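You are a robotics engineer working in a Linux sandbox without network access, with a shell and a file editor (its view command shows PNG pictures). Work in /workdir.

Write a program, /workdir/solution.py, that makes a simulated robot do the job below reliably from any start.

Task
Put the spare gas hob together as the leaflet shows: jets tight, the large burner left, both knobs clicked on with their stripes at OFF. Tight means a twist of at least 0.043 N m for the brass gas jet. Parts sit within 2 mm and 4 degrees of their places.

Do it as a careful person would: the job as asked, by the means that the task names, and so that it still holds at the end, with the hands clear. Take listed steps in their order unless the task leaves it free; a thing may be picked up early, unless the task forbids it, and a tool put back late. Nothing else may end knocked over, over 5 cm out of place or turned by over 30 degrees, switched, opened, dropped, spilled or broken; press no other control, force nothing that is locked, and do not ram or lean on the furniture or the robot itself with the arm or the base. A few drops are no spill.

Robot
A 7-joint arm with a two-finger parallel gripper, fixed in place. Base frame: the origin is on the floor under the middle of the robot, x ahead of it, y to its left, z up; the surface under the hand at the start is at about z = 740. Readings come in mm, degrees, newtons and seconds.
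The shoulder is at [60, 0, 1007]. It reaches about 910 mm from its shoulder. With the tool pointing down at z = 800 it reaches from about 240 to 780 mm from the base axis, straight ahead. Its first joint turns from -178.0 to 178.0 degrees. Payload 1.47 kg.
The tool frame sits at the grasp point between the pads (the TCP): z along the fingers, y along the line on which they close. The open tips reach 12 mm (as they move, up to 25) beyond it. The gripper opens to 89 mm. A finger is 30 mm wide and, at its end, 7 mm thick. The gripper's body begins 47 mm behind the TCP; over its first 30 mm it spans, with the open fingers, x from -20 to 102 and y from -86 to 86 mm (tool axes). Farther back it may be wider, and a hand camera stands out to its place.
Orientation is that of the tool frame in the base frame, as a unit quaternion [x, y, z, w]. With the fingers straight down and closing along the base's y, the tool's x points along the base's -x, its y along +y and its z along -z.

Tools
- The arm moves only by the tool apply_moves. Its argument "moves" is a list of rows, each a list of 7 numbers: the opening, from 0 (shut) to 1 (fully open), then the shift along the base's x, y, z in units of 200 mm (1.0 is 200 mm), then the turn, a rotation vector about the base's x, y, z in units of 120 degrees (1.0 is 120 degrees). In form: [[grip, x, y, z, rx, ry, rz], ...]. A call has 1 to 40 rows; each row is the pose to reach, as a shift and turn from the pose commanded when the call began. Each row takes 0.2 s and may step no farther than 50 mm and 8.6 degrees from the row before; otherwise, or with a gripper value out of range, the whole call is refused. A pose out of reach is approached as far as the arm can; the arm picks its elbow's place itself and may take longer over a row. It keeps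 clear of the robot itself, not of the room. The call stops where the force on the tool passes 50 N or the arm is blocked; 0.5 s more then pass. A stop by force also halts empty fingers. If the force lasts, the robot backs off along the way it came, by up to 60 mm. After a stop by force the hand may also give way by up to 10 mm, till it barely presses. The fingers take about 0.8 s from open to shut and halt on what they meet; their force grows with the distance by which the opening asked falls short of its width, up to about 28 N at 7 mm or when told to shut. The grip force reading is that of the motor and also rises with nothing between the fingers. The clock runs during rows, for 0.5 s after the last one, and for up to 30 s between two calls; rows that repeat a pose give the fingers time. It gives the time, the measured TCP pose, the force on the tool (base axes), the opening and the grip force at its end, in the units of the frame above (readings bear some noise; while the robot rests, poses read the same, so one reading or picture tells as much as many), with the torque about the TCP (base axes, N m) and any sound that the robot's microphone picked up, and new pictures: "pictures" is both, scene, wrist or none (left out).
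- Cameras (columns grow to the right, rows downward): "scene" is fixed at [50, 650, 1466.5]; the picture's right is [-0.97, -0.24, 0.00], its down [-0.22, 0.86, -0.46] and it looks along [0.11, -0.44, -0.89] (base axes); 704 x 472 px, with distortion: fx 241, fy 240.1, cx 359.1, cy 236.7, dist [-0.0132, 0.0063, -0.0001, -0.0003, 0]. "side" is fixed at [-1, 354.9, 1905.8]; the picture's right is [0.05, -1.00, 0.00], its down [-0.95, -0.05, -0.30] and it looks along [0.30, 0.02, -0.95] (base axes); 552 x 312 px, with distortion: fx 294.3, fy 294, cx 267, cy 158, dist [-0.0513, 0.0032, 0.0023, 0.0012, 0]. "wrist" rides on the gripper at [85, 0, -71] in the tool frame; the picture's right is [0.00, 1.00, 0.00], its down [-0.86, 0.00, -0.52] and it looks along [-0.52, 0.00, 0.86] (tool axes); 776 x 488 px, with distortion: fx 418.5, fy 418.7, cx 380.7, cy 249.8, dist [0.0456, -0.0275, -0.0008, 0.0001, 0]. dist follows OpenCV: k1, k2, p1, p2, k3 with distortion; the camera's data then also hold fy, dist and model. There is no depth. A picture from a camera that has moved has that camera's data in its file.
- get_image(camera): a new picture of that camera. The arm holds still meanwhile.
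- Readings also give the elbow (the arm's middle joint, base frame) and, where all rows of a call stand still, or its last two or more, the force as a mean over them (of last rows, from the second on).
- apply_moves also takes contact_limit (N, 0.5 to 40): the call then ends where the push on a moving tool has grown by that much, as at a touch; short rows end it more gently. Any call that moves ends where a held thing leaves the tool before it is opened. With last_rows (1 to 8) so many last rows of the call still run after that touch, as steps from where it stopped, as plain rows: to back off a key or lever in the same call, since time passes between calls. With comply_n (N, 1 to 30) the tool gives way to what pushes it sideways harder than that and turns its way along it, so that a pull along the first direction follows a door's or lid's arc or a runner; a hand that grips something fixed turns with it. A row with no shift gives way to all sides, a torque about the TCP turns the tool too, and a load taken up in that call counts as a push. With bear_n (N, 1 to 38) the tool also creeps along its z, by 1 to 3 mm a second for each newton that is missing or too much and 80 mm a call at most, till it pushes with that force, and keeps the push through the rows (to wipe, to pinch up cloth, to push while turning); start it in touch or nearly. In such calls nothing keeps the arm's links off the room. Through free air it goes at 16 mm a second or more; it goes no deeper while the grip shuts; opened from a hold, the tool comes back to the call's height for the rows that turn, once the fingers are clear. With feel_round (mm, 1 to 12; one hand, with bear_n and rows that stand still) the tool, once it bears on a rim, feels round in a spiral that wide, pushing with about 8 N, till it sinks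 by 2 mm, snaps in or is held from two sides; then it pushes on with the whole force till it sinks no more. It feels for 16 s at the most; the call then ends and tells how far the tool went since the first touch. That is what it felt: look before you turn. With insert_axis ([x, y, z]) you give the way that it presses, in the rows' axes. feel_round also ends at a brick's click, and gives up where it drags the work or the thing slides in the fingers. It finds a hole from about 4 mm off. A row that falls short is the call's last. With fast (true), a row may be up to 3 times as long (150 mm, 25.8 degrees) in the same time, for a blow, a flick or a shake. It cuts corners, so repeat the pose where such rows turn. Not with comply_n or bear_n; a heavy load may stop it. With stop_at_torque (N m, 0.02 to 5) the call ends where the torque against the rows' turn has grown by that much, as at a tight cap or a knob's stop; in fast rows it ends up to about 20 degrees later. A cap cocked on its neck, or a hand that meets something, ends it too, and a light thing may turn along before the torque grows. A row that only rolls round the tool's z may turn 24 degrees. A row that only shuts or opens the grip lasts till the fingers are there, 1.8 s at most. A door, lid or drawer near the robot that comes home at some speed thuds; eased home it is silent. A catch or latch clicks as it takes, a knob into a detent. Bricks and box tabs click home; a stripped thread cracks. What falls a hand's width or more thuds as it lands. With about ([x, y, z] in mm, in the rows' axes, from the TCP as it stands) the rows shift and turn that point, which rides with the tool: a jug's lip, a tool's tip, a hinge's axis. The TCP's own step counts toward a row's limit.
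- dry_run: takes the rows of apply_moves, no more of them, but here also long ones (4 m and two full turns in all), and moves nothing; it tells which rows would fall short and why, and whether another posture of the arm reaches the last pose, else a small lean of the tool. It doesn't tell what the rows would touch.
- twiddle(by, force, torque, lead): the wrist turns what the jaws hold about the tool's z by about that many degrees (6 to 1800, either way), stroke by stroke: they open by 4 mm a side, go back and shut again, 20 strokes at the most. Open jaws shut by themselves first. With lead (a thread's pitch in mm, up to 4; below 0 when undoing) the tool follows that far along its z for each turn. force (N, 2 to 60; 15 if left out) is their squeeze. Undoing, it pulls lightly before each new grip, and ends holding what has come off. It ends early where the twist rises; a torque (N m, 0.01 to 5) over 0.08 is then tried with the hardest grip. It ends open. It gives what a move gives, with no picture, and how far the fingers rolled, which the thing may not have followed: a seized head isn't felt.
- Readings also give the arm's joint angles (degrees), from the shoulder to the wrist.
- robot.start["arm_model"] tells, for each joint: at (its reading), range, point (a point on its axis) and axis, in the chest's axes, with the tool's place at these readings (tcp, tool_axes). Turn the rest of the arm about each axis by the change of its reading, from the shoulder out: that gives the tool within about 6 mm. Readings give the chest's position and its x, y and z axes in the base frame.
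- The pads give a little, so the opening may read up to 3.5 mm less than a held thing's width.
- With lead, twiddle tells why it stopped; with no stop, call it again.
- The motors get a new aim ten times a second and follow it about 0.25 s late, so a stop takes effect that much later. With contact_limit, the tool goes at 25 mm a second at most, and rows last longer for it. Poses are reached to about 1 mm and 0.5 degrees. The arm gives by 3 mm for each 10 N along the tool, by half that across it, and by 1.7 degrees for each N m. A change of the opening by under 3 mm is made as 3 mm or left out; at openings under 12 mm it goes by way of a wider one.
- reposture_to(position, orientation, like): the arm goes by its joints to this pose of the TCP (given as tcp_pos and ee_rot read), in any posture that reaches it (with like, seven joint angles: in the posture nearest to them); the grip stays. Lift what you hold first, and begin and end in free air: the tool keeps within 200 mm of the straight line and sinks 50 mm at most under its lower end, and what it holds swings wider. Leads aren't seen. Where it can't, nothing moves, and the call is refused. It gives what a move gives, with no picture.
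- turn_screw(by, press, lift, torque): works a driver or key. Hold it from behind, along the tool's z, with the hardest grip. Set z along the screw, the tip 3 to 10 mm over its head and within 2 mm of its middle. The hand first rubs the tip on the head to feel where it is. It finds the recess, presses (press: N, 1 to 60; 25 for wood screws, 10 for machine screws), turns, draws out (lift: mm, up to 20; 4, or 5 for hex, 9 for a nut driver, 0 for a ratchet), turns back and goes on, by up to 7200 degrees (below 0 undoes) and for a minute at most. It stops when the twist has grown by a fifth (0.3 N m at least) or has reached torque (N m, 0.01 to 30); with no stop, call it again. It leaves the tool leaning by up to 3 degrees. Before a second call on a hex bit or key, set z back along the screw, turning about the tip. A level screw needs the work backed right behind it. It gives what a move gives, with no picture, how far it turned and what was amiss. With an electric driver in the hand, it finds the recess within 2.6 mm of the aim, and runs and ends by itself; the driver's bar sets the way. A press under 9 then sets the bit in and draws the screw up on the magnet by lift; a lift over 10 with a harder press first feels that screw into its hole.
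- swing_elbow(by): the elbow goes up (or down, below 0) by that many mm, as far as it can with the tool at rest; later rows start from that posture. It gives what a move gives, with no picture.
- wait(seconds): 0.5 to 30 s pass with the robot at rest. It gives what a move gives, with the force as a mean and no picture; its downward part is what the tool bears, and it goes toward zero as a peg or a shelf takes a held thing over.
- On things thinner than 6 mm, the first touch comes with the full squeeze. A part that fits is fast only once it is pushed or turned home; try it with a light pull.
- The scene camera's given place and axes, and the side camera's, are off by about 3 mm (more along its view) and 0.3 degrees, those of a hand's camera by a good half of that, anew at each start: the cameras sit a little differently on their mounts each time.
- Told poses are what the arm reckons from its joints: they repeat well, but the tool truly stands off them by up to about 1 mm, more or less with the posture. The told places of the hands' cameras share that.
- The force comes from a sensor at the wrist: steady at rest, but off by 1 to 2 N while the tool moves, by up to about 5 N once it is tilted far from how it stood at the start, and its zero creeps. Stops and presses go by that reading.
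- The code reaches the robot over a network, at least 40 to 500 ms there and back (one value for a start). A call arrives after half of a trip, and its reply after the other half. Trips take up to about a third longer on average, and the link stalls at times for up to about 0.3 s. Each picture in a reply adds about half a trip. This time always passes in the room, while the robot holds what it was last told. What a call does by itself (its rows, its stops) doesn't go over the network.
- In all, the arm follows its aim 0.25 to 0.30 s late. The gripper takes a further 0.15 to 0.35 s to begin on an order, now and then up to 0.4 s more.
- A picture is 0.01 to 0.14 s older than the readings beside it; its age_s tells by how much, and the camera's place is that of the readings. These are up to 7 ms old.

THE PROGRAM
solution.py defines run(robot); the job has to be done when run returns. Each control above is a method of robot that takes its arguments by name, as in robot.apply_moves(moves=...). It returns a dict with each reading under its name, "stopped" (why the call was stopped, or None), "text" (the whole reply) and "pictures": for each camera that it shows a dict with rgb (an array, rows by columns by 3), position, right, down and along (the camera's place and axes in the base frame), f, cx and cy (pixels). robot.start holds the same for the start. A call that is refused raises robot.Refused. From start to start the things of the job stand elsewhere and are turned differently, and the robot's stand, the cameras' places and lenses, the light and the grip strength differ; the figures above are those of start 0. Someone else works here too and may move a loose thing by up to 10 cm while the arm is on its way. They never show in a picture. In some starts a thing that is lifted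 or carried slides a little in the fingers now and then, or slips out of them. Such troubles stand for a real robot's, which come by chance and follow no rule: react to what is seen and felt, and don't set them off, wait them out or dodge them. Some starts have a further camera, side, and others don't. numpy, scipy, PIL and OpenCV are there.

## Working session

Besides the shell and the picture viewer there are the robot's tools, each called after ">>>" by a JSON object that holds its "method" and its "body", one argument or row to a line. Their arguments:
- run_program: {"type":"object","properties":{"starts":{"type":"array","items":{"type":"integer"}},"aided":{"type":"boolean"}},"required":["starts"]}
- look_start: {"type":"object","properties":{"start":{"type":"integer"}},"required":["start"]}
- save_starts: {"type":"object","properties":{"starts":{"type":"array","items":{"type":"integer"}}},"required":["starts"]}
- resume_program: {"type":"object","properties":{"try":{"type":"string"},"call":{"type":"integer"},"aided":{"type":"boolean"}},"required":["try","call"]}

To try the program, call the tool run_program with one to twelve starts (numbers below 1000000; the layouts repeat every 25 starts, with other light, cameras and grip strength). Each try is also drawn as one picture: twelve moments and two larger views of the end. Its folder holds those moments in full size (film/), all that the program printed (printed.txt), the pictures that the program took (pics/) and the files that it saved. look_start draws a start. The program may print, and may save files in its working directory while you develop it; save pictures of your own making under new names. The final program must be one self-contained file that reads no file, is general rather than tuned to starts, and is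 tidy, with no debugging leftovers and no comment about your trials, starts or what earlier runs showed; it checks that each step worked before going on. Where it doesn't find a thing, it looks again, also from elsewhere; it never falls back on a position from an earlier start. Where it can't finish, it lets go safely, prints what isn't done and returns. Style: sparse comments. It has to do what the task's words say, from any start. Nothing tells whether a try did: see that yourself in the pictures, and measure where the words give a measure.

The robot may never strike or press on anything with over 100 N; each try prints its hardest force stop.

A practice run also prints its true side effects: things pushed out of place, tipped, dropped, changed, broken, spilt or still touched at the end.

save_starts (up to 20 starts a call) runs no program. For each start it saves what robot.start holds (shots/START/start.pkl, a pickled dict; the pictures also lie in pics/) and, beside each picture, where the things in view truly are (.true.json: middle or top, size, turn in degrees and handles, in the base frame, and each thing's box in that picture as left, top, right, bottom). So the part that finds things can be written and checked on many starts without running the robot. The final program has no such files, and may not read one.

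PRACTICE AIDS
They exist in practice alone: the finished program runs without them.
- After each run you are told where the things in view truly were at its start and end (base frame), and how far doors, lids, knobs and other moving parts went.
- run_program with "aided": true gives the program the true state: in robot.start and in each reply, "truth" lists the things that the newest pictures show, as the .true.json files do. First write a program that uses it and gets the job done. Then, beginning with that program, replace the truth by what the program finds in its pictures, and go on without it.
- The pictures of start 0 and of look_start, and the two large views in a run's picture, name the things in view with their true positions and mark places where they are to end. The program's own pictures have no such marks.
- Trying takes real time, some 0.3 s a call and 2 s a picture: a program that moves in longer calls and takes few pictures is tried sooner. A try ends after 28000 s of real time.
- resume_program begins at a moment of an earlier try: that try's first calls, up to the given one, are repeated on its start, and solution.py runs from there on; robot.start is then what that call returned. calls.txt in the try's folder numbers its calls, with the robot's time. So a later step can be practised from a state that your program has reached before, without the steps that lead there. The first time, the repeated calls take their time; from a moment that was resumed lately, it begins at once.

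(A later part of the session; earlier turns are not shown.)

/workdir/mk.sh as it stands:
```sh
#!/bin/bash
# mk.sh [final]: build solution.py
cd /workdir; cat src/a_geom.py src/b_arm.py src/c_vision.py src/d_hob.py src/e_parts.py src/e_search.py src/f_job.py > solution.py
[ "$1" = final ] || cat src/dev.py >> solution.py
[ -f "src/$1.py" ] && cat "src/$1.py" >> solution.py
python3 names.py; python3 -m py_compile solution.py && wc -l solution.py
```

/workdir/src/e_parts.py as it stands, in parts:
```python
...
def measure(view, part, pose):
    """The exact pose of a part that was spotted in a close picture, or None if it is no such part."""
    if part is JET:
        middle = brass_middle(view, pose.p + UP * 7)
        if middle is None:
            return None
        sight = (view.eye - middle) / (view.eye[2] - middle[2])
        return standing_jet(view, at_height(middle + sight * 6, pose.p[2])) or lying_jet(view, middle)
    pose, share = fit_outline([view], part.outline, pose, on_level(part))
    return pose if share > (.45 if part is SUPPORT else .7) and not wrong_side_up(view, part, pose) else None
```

```bash
cd /workdir && sed -n 1,420p src/f_job.py
```

```text
LEFT, RIGHT = -1, 1
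STEPS = ([(part, side) for part in (JET, TUBE, RING) for side in (LEFT, RIGHT)]
         + [(LARGE_CROWN, LEFT), (SMALL_CROWN, RIGHT), (LARGE_CAP, LEFT), (SMALL_CAP, RIGHT)]
         + [(part, side) for part in (SUPPORT, KNOB) for side in (LEFT, RIGHT)])
CALIBRATION = ((0, 25, 190), (80, 25, 230), (80, 0, 210), (0, 0, 180), (-80, 0, 210), (-80, 25, 230))
SURVEY = ((-430, -10), (-400, -220), (-140, -230), (140, -230), (400, -220), (430, -10))
ROUND_HOB = ((88, -40), (235, -30), (130, -200), (0, -200), (-130, -200), (-88, -40), (-235, -30))
BENCH = vec(0, -112, 0)
PITCHES = (-42, 38)
PINS = [(side * BURNER_X + x, y) for side in (LEFT, RIGHT)
        for x, y in [(0, SPINDLE_Y), *product((-62.5, 62.5), repeat=2)]]
HOB = Solid((*np.add(HOB_BODY, (-4, 4, -4, 4)), -100, .3), *[(x - 5, x + 5, y - 5, y + 5, -9, 11) for x, y in PINS])

# Per kind of part. tips: height of the finger tips over its foot; room: for each open finger;
# entry, short: how high over its seat it may first touch and may stay;
# score, match: the least that counts as the part in a close picture, upright and in any attitude;
# band: from where to where its widest wall reaches; lying: its tilt once it has fallen over;
# topple: the tilt from which it still drops upright; cover: the part that hides it or holds it captive.
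Handling = namedtuple('Handling', 'tips room entry short score match band lying topple cover')
HANDLING = {'jet': Handling(5, 5, 7, 4.7, .4, 1, (0, 18), 90, 3, 'tube'),
            'tube': Handling(8, 5, 19, 2.5, .4, .6, (0, 26), 90, 12, 'crown'),
            'ring': Handling(6.8, 5.5, 27, 3, .6, .53, None, 180, 0, 'crown'),
            'crown': Handling(3, 6, 10, 2.5, .4, .58, (8, 18), 180, 69, 'cap'),
            'cap': Handling(7, 6, 8, 2.7, .7, .66, (6.5, 13.5), 180, 69, None),
            'support': Handling(44, 7, 10, 3.2, .6, .48, None, 180, 0, None),
            'knob': Handling(14, 6, 11, 3.5, .4, .55, (0, 11), 127, 48, None)}

# width: of what the fingers take; ready: the part may be fitted from this grip.
Grasp = namedtuple('Grasp', 'hand width ready')


def kind(part):
    return part.name.split()[-1]


def handling(part):
    return HANDLING[kind(part)]


def tilt_of(pose):
    return np.degrees(np.arccos(np.clip(pose.R[2, 2], -1, 1)))


def level_of(p):
    return TABLE if p[2] < HOB_TOP - 15 else HOB_TOP


def hand_points(opening):
    """Points on the fingers, the body and the camera in the tool frame."""
    backs = (0, 7, 14, 20, 26, 32, 42, 51, 60)
    fingers = [(x, side * (opening / 2 + y), tip(opening) - back) for x in np.linspace(-15, 15, 5) for side in (-1, 1)
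               for back in backs for y in (0, np.interp(back, (0, 20, 32, 60), (7, 10, 15, 33)))]
    body = [(x, y, -47) for x in np.linspace(-20, 105, 8) for y in np.linspace(-1, 1, 9) * (86 if x < 30 else 40)]
    return np.array(fingers + body)


def gripping(point, R, width):
    """The hand's pose that has point between its finger tips, near their lower corner if the hand leans."""
    back = 11 * np.clip((R[:, 0] @ UP) / .4, -1, 1)
    return Pose(point + UP * (15 - abs(back)) * abs(R[2, 0]) - R @ vec(-back, 0, tip(width)), R)


def release(part, axis):
    """The hand's pitch for putting down a part with this axis in the tool frame, and the tilt that is then left.

    The part ends upright if that tilt is within its topple angle, else lying.
    """
    if abs(axis[1]) > .7:
        return 0., 90.
    angle = np.degrees(np.arctan2(axis[0], -axis[2]))
    pitch = np.clip(angle, *PITCHES)
    if abs(angle - pitch) > handling(part).topple:
        pitch = np.clip(min((wrap(angle + way * handling(part).lying) for way in (-1, 1)), key=abs), *PITCHES)
    return pitch, abs(wrap(angle - pitch))


def upright_grasps(part, pose):
    """Grasps, as (cost, grasp), from which a part that stands upright, or a ring or support that leans, is fitted."""
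    foot, radial, tips = pose.p, azimuth(pose.p), handling(part).tips
    lean = Rotation.align_vectors([pose.R[:, 2]], [UP])[0].as_matrix()
    for pitch in (0,) if part is JET else (0, 10, 20, 30, 38) + (-15,) * bool(tilt_of(pose) > 1):
        if part is KNOB or part is SUPPORT:
            headings = bearing(lean.T @ pose.R[:, 0]) + np.arange(0, 360, 180 if part is KNOB else 90)
            ways = [(6 * abs(pitch) + (60 * k if part is KNOB else abs(wrap(heading - radial)) / 6), heading,
                     along(heading) * (-42 if part is SUPPORT else 0)) for k, heading in enumerate(headings)]
        else:
            ways = [(abs(pitch) * (5 if part is RING else 1) + abs(swing) / 15, radial + swing,
                     along(radial + swing + 90) * offset)
                    for swing in range(-135, 136, 15) for offset in ((-54.5, 54.5) if part is RING else (0,))]
        for cost, heading, offset in ways:
            hand = gripping(UP * tips + offset, tool(heading, pitch), part.width)
            yield cost, Grasp(Pose(foot + lean @ hand.p, lean @ hand.R), part.width, True)


def wall_grasps(part, pose, level, on_bench):
    """Grasps, as (cost, grasp), across a round part in any attitude, by which it is put down better."""
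    axis, (low, high) = pose.R[:, 2], handling(part).band
    width = 2 * norm(part.solid.edges[:, :2]).max()
    centre, flat = pose.p + axis * (low + high) / 2, along(bearing(axis) + 90)
    ways = [(turn(axis * spin) @ flat, width, axis * (high - low) / 2, 0) for spin in range(0, 360, 15)]
    if part is JET or part is TUBE:
        ways += [(way * axis, part.height, flat * width / 4, 70) for way in (-1, 1)]
    shift, depth = np.reshape(np.meshgrid(np.arange(-13.3, 13), (-.8, 1, 3, 4.5, 5.8, 8, 10)), (2, -1))
    for (y, width, wall, extra), pitch in product(ways, (-20, 0, 10, 20, 30, 38) + (45, 70) * on_bench):
        heading, roll = bearing(-y) - 90, -np.degrees(np.arcsin(np.clip(y[2], -1, 1)))
        if abs(roll) > 31 or not wrist_allows(centre, heading, pitch):
            continue
        R = turn(along(heading) * roll) @ tool(heading, pitch)
        inside = np.c_[shift, 0 * shift, tip(width) - depth]
        contact = inside[:, None] + np.linspace(-1, 1, 19)[:, None] * (wall @ R)
        hold = ((abs(contact[..., 0]) < 14) & (contact[..., 2] < tip(width) - 1.5)).mean(1) * 2 * norm(wall)
        corners = np.array(list(product((-15, 15), (-width / 2 - 12, width / 2 + 12), [tip(width)]))) - inside[:, None]
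        clear = (centre[2] + corners @ R[2]).min(1) - level
        last, left = release(part, axis @ R)
        up = tool(0, last)[2]
        drop = ((points_of(part, pose) - centre) @ R @ up).min() - (corners @ up).min(1)
        posture = (abs(roll) + (abs(pitch) + abs(last)) / 2
                   + abs(wrap(heading - azimuth(centre)) - 90 * (pitch > 40)) / 20)
        outcome = (.6 * left if left <= handling(part).topple
                   else .7 * abs(left - handling(part).lying) + 30 + 120 * on_bench)
        looseness = .7 * abs(shift) + 3 * (9 - np.minimum(hold, 9)) + 1.5 * (6 - np.minimum(depth, 6))
        cost = extra + posture + outcome + looseness + 25 * np.maximum(drop + 1.1, 0)
        for i in np.flatnonzero((hold > 2.5) & (clear > .7)):
            yield cost[i], Grasp(Pose(centre - R @ inside[i], R), width, False)


class Job:
    def __init__(self, robot):
        self.robot, self.arm = robot, Arm(robot)
        self.fix, self.gains = np.zeros(6), np.ones(3)
        self.hob, self.held, self.last_axis = None, None, UP
        self.surveyed, self.visited, self.fitted, self.confirmed = [], [], [], []
        self.leads, self.origins, self.strays = {}, {}, set()
        self.setbacks, self.misses = 0, 0

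    # Places

    def on_hob(self, place):
        return self.hob.p + self.hob.R @ place

    def in_hob_frame(self, p):
        return (p - self.hob.p) @ self.hob.R

    @property
    def back(self):
        return bearing(self.hob.R[:, 1])

    def place_of(self, part, side):
        p = self.on_hob(vec(side * BURNER_X, SPINDLE_Y if part is KNOB else 0, part.seat))
        return Pose(p, Rz(self.back))

    def over_hob(self, p, margin=0.):
        (x, y, _), (x0, x1, y0, y1) = np.moveaxis(self.in_hob_frame(p), -1, 0), HOB_BODY
        return (x > x0 - margin) & (x < x1 + margin) & (y > y0 - margin) & (y < y1 + margin)

    def below(self, p):
        return at_height(p, HOB_TOP if self.over_hob(p) else TABLE)

    def on_bench(self, p):
        return bool(norm((p - self.on_hob(BENCH))[:2]) < 35)

    @property
    def headroom(self):
        """The height above which nothing stands on the table or the hob."""
        return HOB_TOP + max([11] + [part.seat + part.height for part, _ in self.fitted])

    @property
    def cruise(self):
        """The height at which the empty hand travels."""
        return self.headroom + 42 + 55 * (self.arm.wary and bool(self.strays - {JET.name}))

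    def depth_in_hob(self, points):
        """How deep points reach into the hob or what is fitted to it."""
        depths = [HOB.depth(self.in_hob_frame(points))]
        for part, side in self.fitted:
            p, R = self.place_of(part, side)
            depths.append(part.solid.depth((points - p) @ R) + (6 if part is SUPPORT else 1.5))
        return np.max(depths)

    def intrusion(self, hand, opening):
        """How deep the hand would reach into the hob, its parts, the leaflet or past the table's ends."""
        points = hand_points(opening) @ hand.R.T + hand.p
        x, y, z = self.in_hob_frame(points).T
        return max(0., self.depth_in_hob(points), np.minimum(300 - abs(x), y - 150 - .35 * z).max(), abs(x).max() - 660)

    # Looking

    def snap(self):
        picture = self.robot.get_image(camera='wrist')['pictures']['wrist']
        return View(picture, self.arm.measured, self.arm.width, self.fix, self.gains)

    def viewpoint(self, target, distance, twist=0., pitch=25):
        """A pose within reach from which the camera looks at target, from as straight above as it can."""
        side = 1 if self.in_hob_frame(target)[0] > 0 else -1
        for extra, lean, swing in product((0, 40, 90), range(pitch, 60, 5), (0, 30, -30, 60, -60, 90)):
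            R = tool(azimuth(target) + twist + side * swing, lean)
            p = target - R @ (GAZE * (distance + extra) + CAMERA)
            pose = Pose(at_height(p, max(p[2], 822)), R)
            if within_reach(pose, 12) and self.intrusion(pose, 89) == 0:
                return pose
        raise OutOfReach('the hand finds no place to look from')

    def look_at(self, target, distance, twist=0., pitch=25, opening=89):
        pose = self.viewpoint(target, distance, twist, pitch)
        self.arm.rise(self.cruise)
        self.arm.opening = opening
        self.arm.travel(pose, self.cruise, empty=True)
        return self.snap()

    def find_hob(self, afresh=False):
        pictures = {} if afresh else self.robot.start['pictures']
        views = [View(picture, self.arm.measured if name == 'wrist' else None) for name, picture in pictures.items()]
        for direction in (None, 0, -25, 25, -50, 50):
            if direction is not None:
                self.arm.rise(950)
                self.arm.unfold(direction)
                self.arm.go(SHOULDER + Rz(direction) @ vec(400, 0, 100), tool(direction, 45))
                views = [self.snap()]
            guess = guess_hob(views) if views else None
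            if guess is not None:
                self.hob = guess
                self.arm.unfold(azimuth(guess.p))
                if self.locate_hob():
                    return
        raise GaveUp('the hob is not to be found')

    def locate_hob(self):
        """Finds the hob afresh by its words, from higher up if need be."""
        for distance, twist in ((250, 0), (330, 0), (330, 50), (330, -50)):
            view = self.look_at(self.on_hob(vec(20, -100, 0)), distance, twist)
            rough = search_words(view, self.hob)
            sightings = read_words(view, rough) if rough else []
            if len(sightings) >= 2 and np.ptp([place[0] for _, place, _ in sightings]) > 100:
                self.update_hob(fit_hob(sightings, rough)[0])
                return True
        return False

    def update_hob(self, hob):
        swing = rotvec(hob.R @ self.hob.R.T)
        share = .25 if norm(hob.p - self.hob.p) < 3 and norm(swing) < 1 else 1
        self.hob = Pose(self.hob.p + share * (hob.p - self.hob.p), turn(share * swing) @ self.hob.R)

    def calibrate(self):
        """Views of the words from several sides tell how the hand camera really sits."""
        for extra in (0, 25, 50):
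            views = [self.look_at(self.on_hob(vec(20, -103, 0)), distance + extra, twist, pitch)
                     for twist, pitch, distance in CALIBRATION]
            self.gains = self.gains * white_balance(views, self.hob)
            self.survey()
            readings = [read_words(view, self.hob) for view in views + self.surveyed]
            sightings = sum(readings, [])
            if sum(map(bool, readings[:len(views)])) >= 5 and len(sightings) >= 10:
                hob, fix, misses = fit_hob(sightings, self.hob, self.fix)
                if np.percentile(misses, 80) < 1.5:
                    self.hob, self.fix = hob, fix
                    return
            self.watch_hob()

    def hob_unmoved(self, view):
        misses = [norm(view.project(self.on_hob(place)) - pixel) * norm(self.on_hob(place) - view.eye) / view.data['f']
                  for _, place, pixel in read_words(view, self.hob)]
        return bool(misses) and np.median(misses) < 3

    def track_hob(self, view):
        """Refines the hob's pose from a picture; False if that does not show the hob in its place."""
        sightings = read_words(view, self.hob)
        if len(sightings) < 2 or np.ptp([place[0] for _, place, _ in sightings]) < 100:
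            return self.hob_unmoved(view)
        hob, _, misses = fit_hob(sightings, self.hob)
        if misses.max() > 1.5:
            return False
        self.update_hob(hob)
        return True

    def watch_hob(self, place=vec(15, -55, 0), distance=275, twist=0):
        """A picture of the hob's top, after which the hob's pose is sure."""
        def look():
            target = self.on_hob(place)
            return self.look_at(target, distance, twist + wrap(self.back - azimuth(target)), opening=3)

        view = look()
        if self.track_hob(view):
            return view
        if not self.locate_hob():
            self.find_hob(afresh=True)
        return look()

    def survey(self, shift=0.):
        places = [vec(x + shift * np.sign(x), y + shift, TABLE - HOB_TOP) for x, y in SURVEY]
        self.surveyed, self.visited = [self.look_at(self.on_hob(place), 350) for place in places], []

    def behind_hob(self, p, view):
        return p[2] < HOB_TOP and self.over_hob(p + (view.eye - p) * (HOB_TOP - p[2]) / (view.eye[2] - p[2]))

    def on_table(self, p):
        """Whether p lies over the table, clear of the leaflet and the hob's gas inlet."""
        x, y, _ = self.in_hob_frame(p)
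        return abs(x) < 680 and -380 < y < (160 if abs(x) < 280 else 300) and not (170 < x < 215 and 10 < y < 60)

    def is_loose(self, part, p, view):
        """Whether a part that seems to stand at p can be a loose one."""
        if level_of(p) == TABLE:
            return self.on_table(p) and not self.over_hob(p, 4) and not self.behind_hob(p + UP * part.face, view)
        taken = [self.place_of(other, side).p for other, side in self.fitted if other.name == part.name]
        return self.over_hob(p) and all(norm((other - p)[:2]) > 15 for other in taken)

    def sightings(self, view, part, half, levels):
        """Loose parts of a kind in a picture, as (score, pose)."""
        found = []
        for level in levels:
            centre = view.eye + view.axes[2] * (level - view.eye[2]) / view.axes[2][2]
            if level > TABLE and not self.over_hob(centre, 40):
                continue
            crowns = [pose.p for other in CROWNS if part is JET or part is TUBE
                      for score, pose in spot(view, other, centre, half) if score > .4]
            found += [(score, pose) for score, pose in spot(view, part, centre, half)
                      if self.is_loose(part, pose.p, view) and all(norm((p - pose.p)[:2]) > 38 for p in crowns)]
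        return found

    def examine(self, part, p):
        """Looks closely round p for a part that rests on a level. Returns its exact pose and the picture, or None."""
        levels = (TABLE, HOB_TOP, HOB_TOP + part.seat) if part.seat > 5 else (TABLE, HOB_TOP)
        for twist in (0, 0, 65, -65, 110):
            distance = {'support': 255, 'ring': 205}.get(kind(part), 185 if level_of(p) == TABLE else 160 + part.seat)
            view = self.look_at(at_height(p, level_of(p)), distance, twist)
            found = [(score, pose) for score, pose in self.sightings(view, part, 180, levels)
                     if score > handling(part).score]
            if not found:
                return None
            pose = max(found, key=lambda f: f[0] - norm((f[1].p - p)[:2]) / 100)[1]
            if norm((pose.p - p)[:2]) < 30:
                exact = measure(view, part, pose)
                if exact is not None:
                    return exact, view
            p = pose.p
        return None

    def look_round(self, part, p, half):
        """Possible poses of a part that lies anyhow within half of p, from pictures taken on three sides."""
        views = [self.look_at(p, 190 + max(half / 2, norm(part.solid.edges[:, :3]).max()), twist, pitch, opening=3)
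                 for twist, pitch in ((65, 0), (-65, 0), (0, 25))]
        levels = [(TABLE + z, lambda q: ~self.over_hob(q, -10)) for z in (0, 6, 13)]
        levels += [(HOB_TOP + z, lambda q: self.over_hob(q, 10)) for z in (0, 4, 8, 13, 19, 26)]
        known = [(other, self.place_of(other, side)) for other, side in self.fitted]
        poses = [pose for share, pose in fallen_poses(views, part, p + UP * 10, half, levels, known)
                 if share > handling(part).match and self.is_possible(part, pose)]
        return poses, views[-1]

    def is_possible(self, part, pose):
        points, middle = points_of(part, pose), middle_of(part, pose)
        twins = [middle_of(other, self.place_of(other, side)) for other, side in self.fitted
                 if kind(other) == kind(part)]
        borne = self.over_hob(points).any() or (points[:, 2].min() < TABLE + 20 and self.on_table(middle))
        return (borne and points[:, 2].min() > TABLE - 4 and self.depth_in_hob(points) < 8.5
                and all(norm(middle - twin) > 11 for twin in twins))

    def settled(self, part, pose):
        """The pose made exact where the part lies on the table or the hob as such parts do."""
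        if part is TUBE and abs(pose.R[2, 2]) < .85 and pose.R[:, 2] @ self.last_axis < 0:
            pose = turned_over(pose, 13)
        middle = middle_of(part, pose)
        if abs(tilt_of(pose) - handling(part).lying) < 10:
            R = turn(along(bearing(pose.R[:, 2]) + 90) * (handling(part).lying - tilt_of(pose))) @ pose.R
            flat = Pose(middle - R[:, 2] * part.height / 2, R)
            gap = points_of(part, flat)[:, 2].min() - level_of(middle)
            if abs(gap) < 3.5:
                return Pose(flat.p - UP * gap, R)
        return pose

    def examine_fallen(self, part, p):
        """As examine, for a part in any attitude."""
        poses, view = self.look_round(part, at_height(p, level_of(p)), 99)
        if poses and norm((middle_of(part, poses[0]) - p)[:2]) > 40:
            p = middle_of(part, poses[0])
            poses, view = self.look_round(part, at_height(p, level_of(p)), 15)
        if not poses:
            return self.examine(part, p)
        pose = self.settled(part, poses[0])
        upright = tilt_of(pose) < 20 and self.examine(part, pose.p)
        if upright and (tilt_of(pose) < 8 or norm(middle_of(part, upright[0]) - middle_of(part, pose)) < 3.5):
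            return upright
        return (pose, view) if tilt_of(pose) > 4 or pose.p[2] > TABLE + 4 else None

    def ranked_leads(self, part, side, dead_ends):
        """Places not yet visited where the survey shows something like the part, the likeliest first."""
        shapes = [KNOB_FROM_AFAR if part is KNOB else part]
        if part.name in self.strays and part in (TUBE, *CROWNS):
            shapes.append(blob(part))
        ranked = [(min(score, .85) + .05 * np.tanh(side * self.in_hob_frame(pose.p)[0] / 200)
                   - .25 * (pose.p[2] > TABLE) - .15 * sum(norm(pose.p - other) < 60 for other in dead_ends), pose.p)
                  for view, shape in product(self.surveyed, shapes)
                  for score, pose in self.sightings(view, shape, 320, (TABLE, HOB_TOP))
                  if score > .75 * handling(part).score]
        leads = []
        for _, p in sorted(ranked, key=lambda r: -r[0]):
            if all(norm(p - other) > 25 for other in leads + [place for other, place in self.visited if other is part]):
                leads.append(p)
        return leads[:6]

    def find(self, part, side):
        """The pose of a loose part of this kind, and a close picture of it."""
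        leads, dead_ends = self.leads.pop(part.name, []), []
        if leads and part.name in self.strays and self.over_hob(leads[0], 30):
            leads += [self.on_hob(vec(way * BURNER_X, -40, 0)) for way in (side, -side)]
        for search in range(5):
            if search > 1:
                self.survey(shift=(0, 50, -40)[search - 2])
                self.surveyed.append(self.look_at(self.on_hob(vec(0, -30, 0)), 300))
            if search > 2:
                self.strays.add(part.name)
            if search:
                leads = self.ranked_leads(part, side, dead_ends)
            if search == 3 and part is not JET:
                leads += [self.below(self.on_hob(vec(x * side, y, 0))) for x, y in ROUND_HOB]
            examine = self.examine_fallen if part.name in self.strays and part is not JET else self.examine
            for p in leads:
                self.visited.append((part, p))
                try:
```

```bash
cd /workdir && sed -n 420,820p src/f_job.py
```

```text
                try:
                    found = examine(part, p)
                except OutOfReach:
                    found = None
                if found:
                    return found
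                dead_ends.append(p)
        raise GaveUp(f'the {part.name} is not to be found')

    # Gripping

    def clutter(self, view, hand, width, opening):
        """How much that is not bare table lies where the open fingers come down."""
        x, y = np.meshgrid(np.linspace(-20, 20, 11), np.linspace(width / 2 + 4, opening / 2 + 24, 10))
        weight = np.tile(ramp(y, opening / 2 + 26, opening / 2 + 8), (2, 1))
        R = Rz(heading_of(hand.R))
        foot = at_height(hand.p + hand.R[:, 2] * tip(opening), TABLE + 10)
        points = foot + np.tile(x, (2, 1))[..., None] * R[:, 0] + np.vstack([y, -y])[..., None] * R[:, 1]
        rgb, seen = view.sample(view.project(points))
        return float(((1 - materials(rgb)['red']) * seen * weight).sum() / weight.sum())

    def choose_grasp(self, part, pose, view):
        middle = middle_of(part, pose)
        level, options = level_of(points_of(part, pose).min(0)), []
        if tilt_of(pose) < 1 or not handling(part).band:
            options += upright_grasps(part, pose)
        if handling(part).band:
            detour = 200 if options else 0
            options += [(cost + detour, grasp) for cost, grasp in wall_grasps(part, pose, level, self.on_bench(middle))]
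        ranked = []
        for cost, grasp in sorted(options, key=lambda o: o[0]):
            if ranked and cost > min(r[0] for r in ranked) + 12:
                break
            hand, opening = grasp.hand, grasp.width + 2 * handling(part).room
            if within_reach(hand) and within_reach(Pose(at_height(hand.p, self.headroom + 45), hand.R), 0):
                depth = max(self.intrusion(hand, opening), self.intrusion(hand, grasp.width))
                if depth > 12:
                    continue
                cost += 60 * depth + 100 * (depth > 0)
                if level == TABLE and part is not SUPPORT and not (part is KNOB and grasp.ready):
                    cost += 150 * self.clutter(view, hand, grasp.width, opening)
                ranked.append((cost, grasp))
        if not ranked:
            raise Trouble(f'the {part.name} is out of reach')
        ranked.sort(key=lambda r: r[0])
        close = [grasp for cost, grasp in ranked if cost < ranked[0][0] + 12]
        return close[self.misses % len(close)]

    def still_there(self, view, part, pose):
        if self.behind_hob(pose.p, view):
            return True
        if part is JET:
            rgb, seen, _ = view.plan(middle_of(JET, pose), 5, .5)
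            return np.maximum(materials(rgb)['brass'], ~seen).mean() > .4
        now, share = fit_outline([view], part.outline, pose, on_level(part))
        return share > .4 and norm(now.p - pose.p) < 3

    def grip(self, part, pose, grasp):
        arm, (hand, width, ready), points = self.arm, grasp, points_of(part, pose)
        place = at_height(middle_of(part, pose), level_of(points.min(0)))
        self.leads[part.name] = [place]
        self.visited += [(other, place) for other, _ in STEPS]
        arm.rise(self.cruise)
        arm.opening = width + 2 * handling(part).room
        arm.wary |= self.intrusion(hand, arm.opening) > 0
        way = (UP - hand.R[:, 1] * hand.R[2, 1]) / (1 - hand.R[2, 1] ** 2)
        tips = (hand.p + hand_points(width) @ hand.R.T)[:, 2].min()
        above = Pose(hand.p + way * (points[:, 2].max() - tips + 12), hand.R)
        arm.travel(above, max(above.p[2], self.cruise), empty=True)
        if (part is JET or tilt_of(pose) < 1) and self.misses < 3 and not self.still_there(self.snap(), part, pose):
            raise Trouble(f'the {part.name} is no longer where it was')
        if arm.go(hand.p - way * 3 * (hand.R[2, 0] > .8), step=2.5, contact_limit=3):
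            if arm.p[2] > hand.p[2] + 2.5:
                raise Trouble(f'the fingers met something beside the {part.name}')
            arm.go(arm.p + UP * 1.1)
        arm.grip(0)
        if not max(width - 3, 1) < arm.width < width + 2.5:
            raise Trouble(f'the fingers did not get the {part.name}')
        inside, axes = arm.R.T @ (pose.p - arm.p), arm.R.T @ pose.R
        inside[1] = np.sign(inside[1]) * 54 if part is RING else -axes[1, 2] * part.height / 2 * (not ready)
        self.held = Held(part, inside, axes, width)
        if ready and tilt_of(pose) < 1 and place[2] == TABLE:
            self.origins[part.name] = pose

    def has_part(self):
        return self.held is not None and self.arm.width > max(self.held.width - 3, 1)

    def held_at(self, hand):
        """The held part's pose when the hand is at this one."""
        return Pose(hand.p + hand.R @ self.held.p, hand.R @ self.held.R)

    def is_fast(self):
        """A light pull on the gripped part; a loose one comes up with it."""
        arm, start = self.arm, self.arm.p
        if not arm.go(start + UP * 12, step=1.5, contact_limit=9 if self.held.part is SUPPORT else 4):
            return False
        arm.go(start)
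        return True

    def ease_out(self):
        """Lifts a part that lies against a burner up and away from it."""
        middle = middle_of(self.held.part, self.held_at(self.arm.measured))
        for side in (LEFT, RIGHT):
            away = (middle - self.place_of(JET, side).p) * FLAT
            if 20 < norm(away) < 75:
                self.arm.go(self.arm.p + UP * 16 + away / norm(away) * 10, step=2, contact_limit=8)

    def resting(self, place, R):
        """The hand's pose that has the held part rest on a level surface at place."""
        pose = self.held_at(Pose(0, R))
        return Pose(place - at_height(middle_of(self.held.part, pose), points_of(self.held.part, pose)[:, 2].min()), R)

    def carry(self, hand, least=0.):
        """Brings the hand over this pose, with the held part clear of everything."""
        height = max(least, *[self.resting(UP * (self.headroom + 20), R).p[2] for R in (self.arm.R, hand.R)])
        self.arm.travel(Pose(at_height(hand.p, height), hand.R), height)
        if not self.has_part():
            raise Trouble(f'the {self.held.part.name} is no longer in the fingers')

    def carry_to_hob(self, hand):
        """As carry, but makes sure that the hob is still there. Returns a picture from over the pose."""
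        self.carry(hand)
        view = self.snap()
        if self.setbacks >= 3 or self.hob_unmoved(view):
            return view
        for x in (20, -30):
            self.carry(Pose(self.on_hob(vec(x, -125, 0)), tool(self.back, np.clip(pitch_of(hand.R), 0, 20))), 880)
            if self.hob_unmoved(self.snap()):
                self.carry(hand)
                return self.snap()
        self.put_back()
        raise Trouble('the hob is not to be seen in its place')

    def let_go(self):
        pose = self.held_at(self.arm.measured)
        self.leads[self.held.part.name], self.last_axis = [self.below(middle_of(self.held.part, pose))], pose.R[:, 2]
        self.arm.grip(min(self.arm.width + 9, 89))
        self.held = None

    def resting_hand(self, place, headings=()):
        """A pose that puts the held part down at place, as upright as may be; these headings are preferred."""
        pitch, now = release(self.held.part, self.held.R[:, 2])[0], heading_of(self.arm.R) - azimuth(self.arm.p)
        others = azimuth(place) + now + np.array(sorted(range(-180, 180, 10), key=abs))
        hands = [self.resting(place, tool(heading, pitch)) for heading in (*headings, *others)
                 if wrist_allows(place, heading, pitch)]
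        return min(hands, key=lambda hand: max(1.5, self.intrusion(Pose(hand.p + UP * 3, hand.R), self.arm.width + 9))
                   + 100 * (not within_reach(hand)))

    def put_down(self, hand):
        arm = self.arm
        self.carry(hand)
        arm.descend(at_height(arm.p, min(arm.p[2], hand.p[2] + 18)))
        if not arm.lower(hand.p[2] - 8, step=1.5):
            arm.lower(self.resting(UP * (TABLE - 8), arm.R).p[2], step=2)
        self.let_go()

    def put_back(self):
        """Puts the held part where such a part was last taken from the table."""
        origin = self.origins.get(self.held.part.name)
        headings = bearing(origin.R[:, 0]) + np.arange(0, 360, 90) if origin and self.held.part is SUPPORT else ()
        hand = origin and self.resting_hand(origin.p, headings)
        self.put_down(hand if hand and within_reach(hand) else self.resting_hand(self.on_hob(BENCH)))

    def put_on_bench(self, headings=()):
        """Puts the held part between the spindles: upright if it can, else so that a low hand can take it."""
        part, bench = self.held.part, self.on_hob(BENCH)
        pitch, left = release(part, self.held.R[:, 2])
        if left > handling(part).topple and handling(part).lying < 180:
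            headings = [self.back + (50 if part is KNOB else 90) + 180 - bearing(tool(0, pitch) @ self.held.R[:, 2])]
        if left > 3:
            self.strays.add(part.name)
        hand = self.resting_hand(bench, headings)
        if not self.over_hob(self.arm.p):
            self.carry_to_hob(hand)
        self.put_down(hand)

    def draw_near(self):
        """Slides the gripped support along the hob's side till an upright hand reaches it."""
        arm = self.arm
        upright, way = tool(heading_of(arm.R)), -self.hob.R[:, 1]
        start = arm.p + arm.R[:, 2] * 25 + UP * 115
        distance = next((d for d in range(30, 160, 10) if within_reach(Pose(start + way * d, upright), 15)), 160)
        arm.go(arm.p + UP * 1.5)
        arm.go(arm.p + way * distance, step=5, contact_limit=12)
        self.let_go()

    # Fitting

    def in_hand(self, view):
        """How far forward the held part seems to sit in the hand, and the share of its outline that fits."""
        ahead, across = along(heading_of(view.hand.R)), view.hand.R[:, 1]
        give = np.array([[*ahead * 5, 0, 0, 0], [*across, 0, 0, 0], [0, 0, 0, *across * 3]])
        pose, share = fit_outline([view], self.held.part.outline, self.held_at(view.hand), give)
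        return (pose.p - view.hand.p) @ view.hand.R[:, 0], share

    def has_slid(self, first, view):
        (before, was), (now, share) = self.in_hand(first), self.in_hand(view)
        return share < .55 * was or abs(now - before) > 2.5

    def aim(self, part, side):
        """The hand's pose that puts the held part in its place."""
        place, pitch = self.place_of(part, side).p, release(part, self.held.R[:, 2])[0]
        swings = vec(0, 30, -30, 60, -60, 45, -45, 15, -15)
        headings = [self.back] if part is KNOB or part is SUPPORT else azimuth(place) + swings
        hands = [Pose(place - R @ self.held.p, R) for R in [tool(heading, pitch) for heading in headings]]
        free = (hand for hand in hands if within_reach(hand, 12) and self.intrusion(hand, self.arm.width + 9) < 2)
        return next(free, hands[0])

    def lower_home(self, part, hand):
        """Lowers the held part to its seat, feeling for the way in where it catches. Returns how far short it is."""
        arm, z = self.arm, hand.p[2]
        arm.descend(hand.p + UP * (handling(part).entry + 3), hand.R)
        arm.lower(z - 6)
        for reach in (2, 3.5):
            if arm.p[2] < z + handling(part).short:
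                break
            arm.send([Pose(arm.p, arm.R)] * 3, bear_n=4, feel_round=reach, insert_axis=[0, 0, -1])
            arm.lower(z - 6)
        return arm.p[2] - z

    def start_thread(self):
        for _ in range(2):
            self.arm.send([Pose(self.arm.p, Rz(-12 * k) @ self.arm.R) for k in range(1, 6)], bear_n=3)
        if not self.is_fast():
            raise Trouble('the jet has not caught its thread')

    def tighten(self):
        arm = self.arm
        arm.grip(22)
        self.held = None
        arm.go(arm.p, Rz(azimuth(arm.p) - heading_of(arm.R)) @ arm.R)
        for _ in range(4):
            arm.adopt(self.robot.twiddle(by=1200, force=15, torque=.07, lead=1.))
            if 'rose to the torque' in arm.reply['text']:
                break
            if arm.reply['stopped']:
                raise Trouble(arm.reply['stopped'])
        arm.opening = arm.width
        rest = self.robot.wait(seconds=.5)['moment'][2]
        arm.grip(0)
        twist = 0.
        for _ in range(12):
            arm.send([Pose(arm.p, Rz(-2.5) @ arm.R)] * 2)
            twist = arm.reply['moment'][2] - rest
            if twist > .065:
                break
        arm.grip(22)
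        if twist <= .065:
            raise Trouble('the jet is not tight')

    def click_on(self):
        for force in (14, 24, 33, 40):
            self.arm.lower(self.arm.p[2] - 30, limit=force, step=1)
            if 'snap' in self.arm.reply['text'] or 'click' in self.arm.reply['text']:
                break
        else:
            if not self.is_fast():
                raise Trouble('the knob did not click on')
        self.let_go()

    def put_in_place(self, part, side):
        first, hand = self.snap(), self.aim(part, side)
        if self.has_slid(first, self.carry_to_hob(hand)) and self.setbacks < 5:
            raise Trouble(f'the {part.name} has slid in the fingers')
        short = self.lower_home(part, hand)
        if short > handling(part).short or (short < -2.5 and part in CROWNS + CAPS):
            self.arm.wary = True
            self.clear_hand()
            self.inspect()
            raise Trouble(f'the {part.name} does not find its seat')
        if part is JET:
            self.start_thread()
            self.tighten()
        elif part is KNOB:
            self.click_on()
        else:
            self.let_go()

    def advance(self, part, side):
        """Takes the part one stage on; True once it is fitted."""
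        pose, view = self.find(part, side)
        in_place = tilt_of(pose) < 1 and norm(pose.p - self.place_of(part, side).p) < 3.5
        if in_place and part is not JET and part is not KNOB:
            self.confirmed.append((part, side))
            return True
        grasp = self.choose_grasp(part, pose, view)
        self.grip(part, pose, grasp)
        self.misses = 0
        if in_place and self.is_fast():
            self.confirmed.append((part, side))
            self.tighten() if part is JET else self.let_go()
            return True
        self.ease_out()
        if not grasp.ready:
            self.put_on_bench()
        elif part is KNOB and self.held.R[0, 0] < 0:
            self.put_on_bench([self.back + 90])
        elif part is SUPPORT and tilt_of(pose) < 1 and pitch_of(grasp.hand.R) > 5 and level_of(pose.p) == TABLE:
            self.draw_near()
        else:
            self.put_in_place(part, side)
            return True
        return False

    def sits_right(self, view, part, side):
        place = self.place_of(part, side)
        pose, share = fit_outline([view], part.outline, place, on_level(part))
        return share > .55 and norm(pose.p - place.p) < 3.5 and norm(rotvec(pose.R @ place.R.T)) < 4

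    def inspect(self):
        """Looks whether the fitted parts sit right, and strikes off those that don't."""
        view = self.watch_hob()
        covers = [(kind(part), side) for part, side in self.fitted]
        for part, side in self.fitted[::-1]:
            hidden = (handling(part).cover, side) in covers
            if hidden or (part, side) in self.confirmed or self.sits_right(view, part, side):
                continue
            place = vec(side * 50, -110 if part is KNOB else -70, 0)
            if not any(self.sits_right(self.watch_hob(place, 235, twist), part, side) for twist in (0, 40)):
                print(f'the {part.name} does not sit right')
                self.fitted.remove((part, side))
                self.leads[part.name] = [self.below(self.place_of(part, side).p)]
                self.strays.add(part.name)
                self.arm.wary = True

    def clear_hand(self):
        """Leaves the hand empty and in free air."""
        arm = self.arm
        if self.has_part():
            if self.held.part in (JET, KNOB) and self.over_hob(arm.p) and self.is_fast():
                self.let_go()
            elif self.held.part in (RING, SUPPORT):
                self.put_back()
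            else:
                self.put_down(self.resting_hand(self.on_hob(BENCH)))
        elif self.held:
            self.leads[self.held.part.name] = [self.below(middle_of(self.held.part, self.held_at(arm.measured)))]
            self.strays.add(self.held.part.name)
            self.held = None
        elif arm.opening == 0:
            arm.grip(min(arm.width + 9, 89))
        arm.rise(self.cruise)

    def run(self):
        self.find_hob()
        self.calibrate()
        setbacks, troubled = Counter(), False
        while troubled or len(self.fitted) < len(STEPS):
            part, side = next((step for step in STEPS if step not in self.fitted), STEPS[-1])
            self.setbacks = setbacks[part.name, side]
            if self.setbacks >= 10:
                raise GaveUp(f'the {part.name} would not go on')
            try:
                if troubled:
                    self.clear_hand()
                    self.watch_hob()
                    troubled = False
                elif self.advance(part, side):
                    self.fitted.append((part, side))
                    self.leads.pop(part.name, None)
                    if all(step in self.fitted for step in STEPS if step[0] is part):
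                        self.strays.discard(part.name)
                    self.arm.wary = bool(self.strays)
                    self.inspect()
                    setbacks[part.name, side] += 1
                else:
                    setbacks[part.name, side] += .25
            except (Trouble, self.robot.Refused) as trouble:
                print(f'{trouble}; trying again')
                setbacks[part.name, side] += 1
                if self.held is None:
                    self.strays.add(part.name)
                    self.misses += 1
                self.arm.wary = troubled = True

    def withdraw(self):
        for _ in range(3):
            try:
                if self.hob is not None:
                    self.clear_hand()
                self.arm.rise(950)
                return
            except (Trouble, self.robot.Refused) as trouble:
                print(trouble)


def run(robot):
    job = Job(robot)
    try:
        job.run()
    except (Trouble, GaveUp, robot.Refused) as trouble:
        print(trouble)
    finally:
        job.withdraw()
        for part, side in STEPS:
            if (part, side) not in job.fitted:
                print(f"Not done: the {'left' if side == LEFT else 'right'} {part.name}")
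```

```bash
cd /workdir && sed -i 's/share > (.45 if part is SUPPORT else .7)/share > (.38 if part is SUPPORT else .7)/' src/e_parts.py && ./mk.sh final && awk 'length>120' solution.py | wc -l && grep -n -i "pickle\|open(\|truth\|log.txt" solution.py; cp solution.py cand036.py
```

```text
1639 solution.py
0
```

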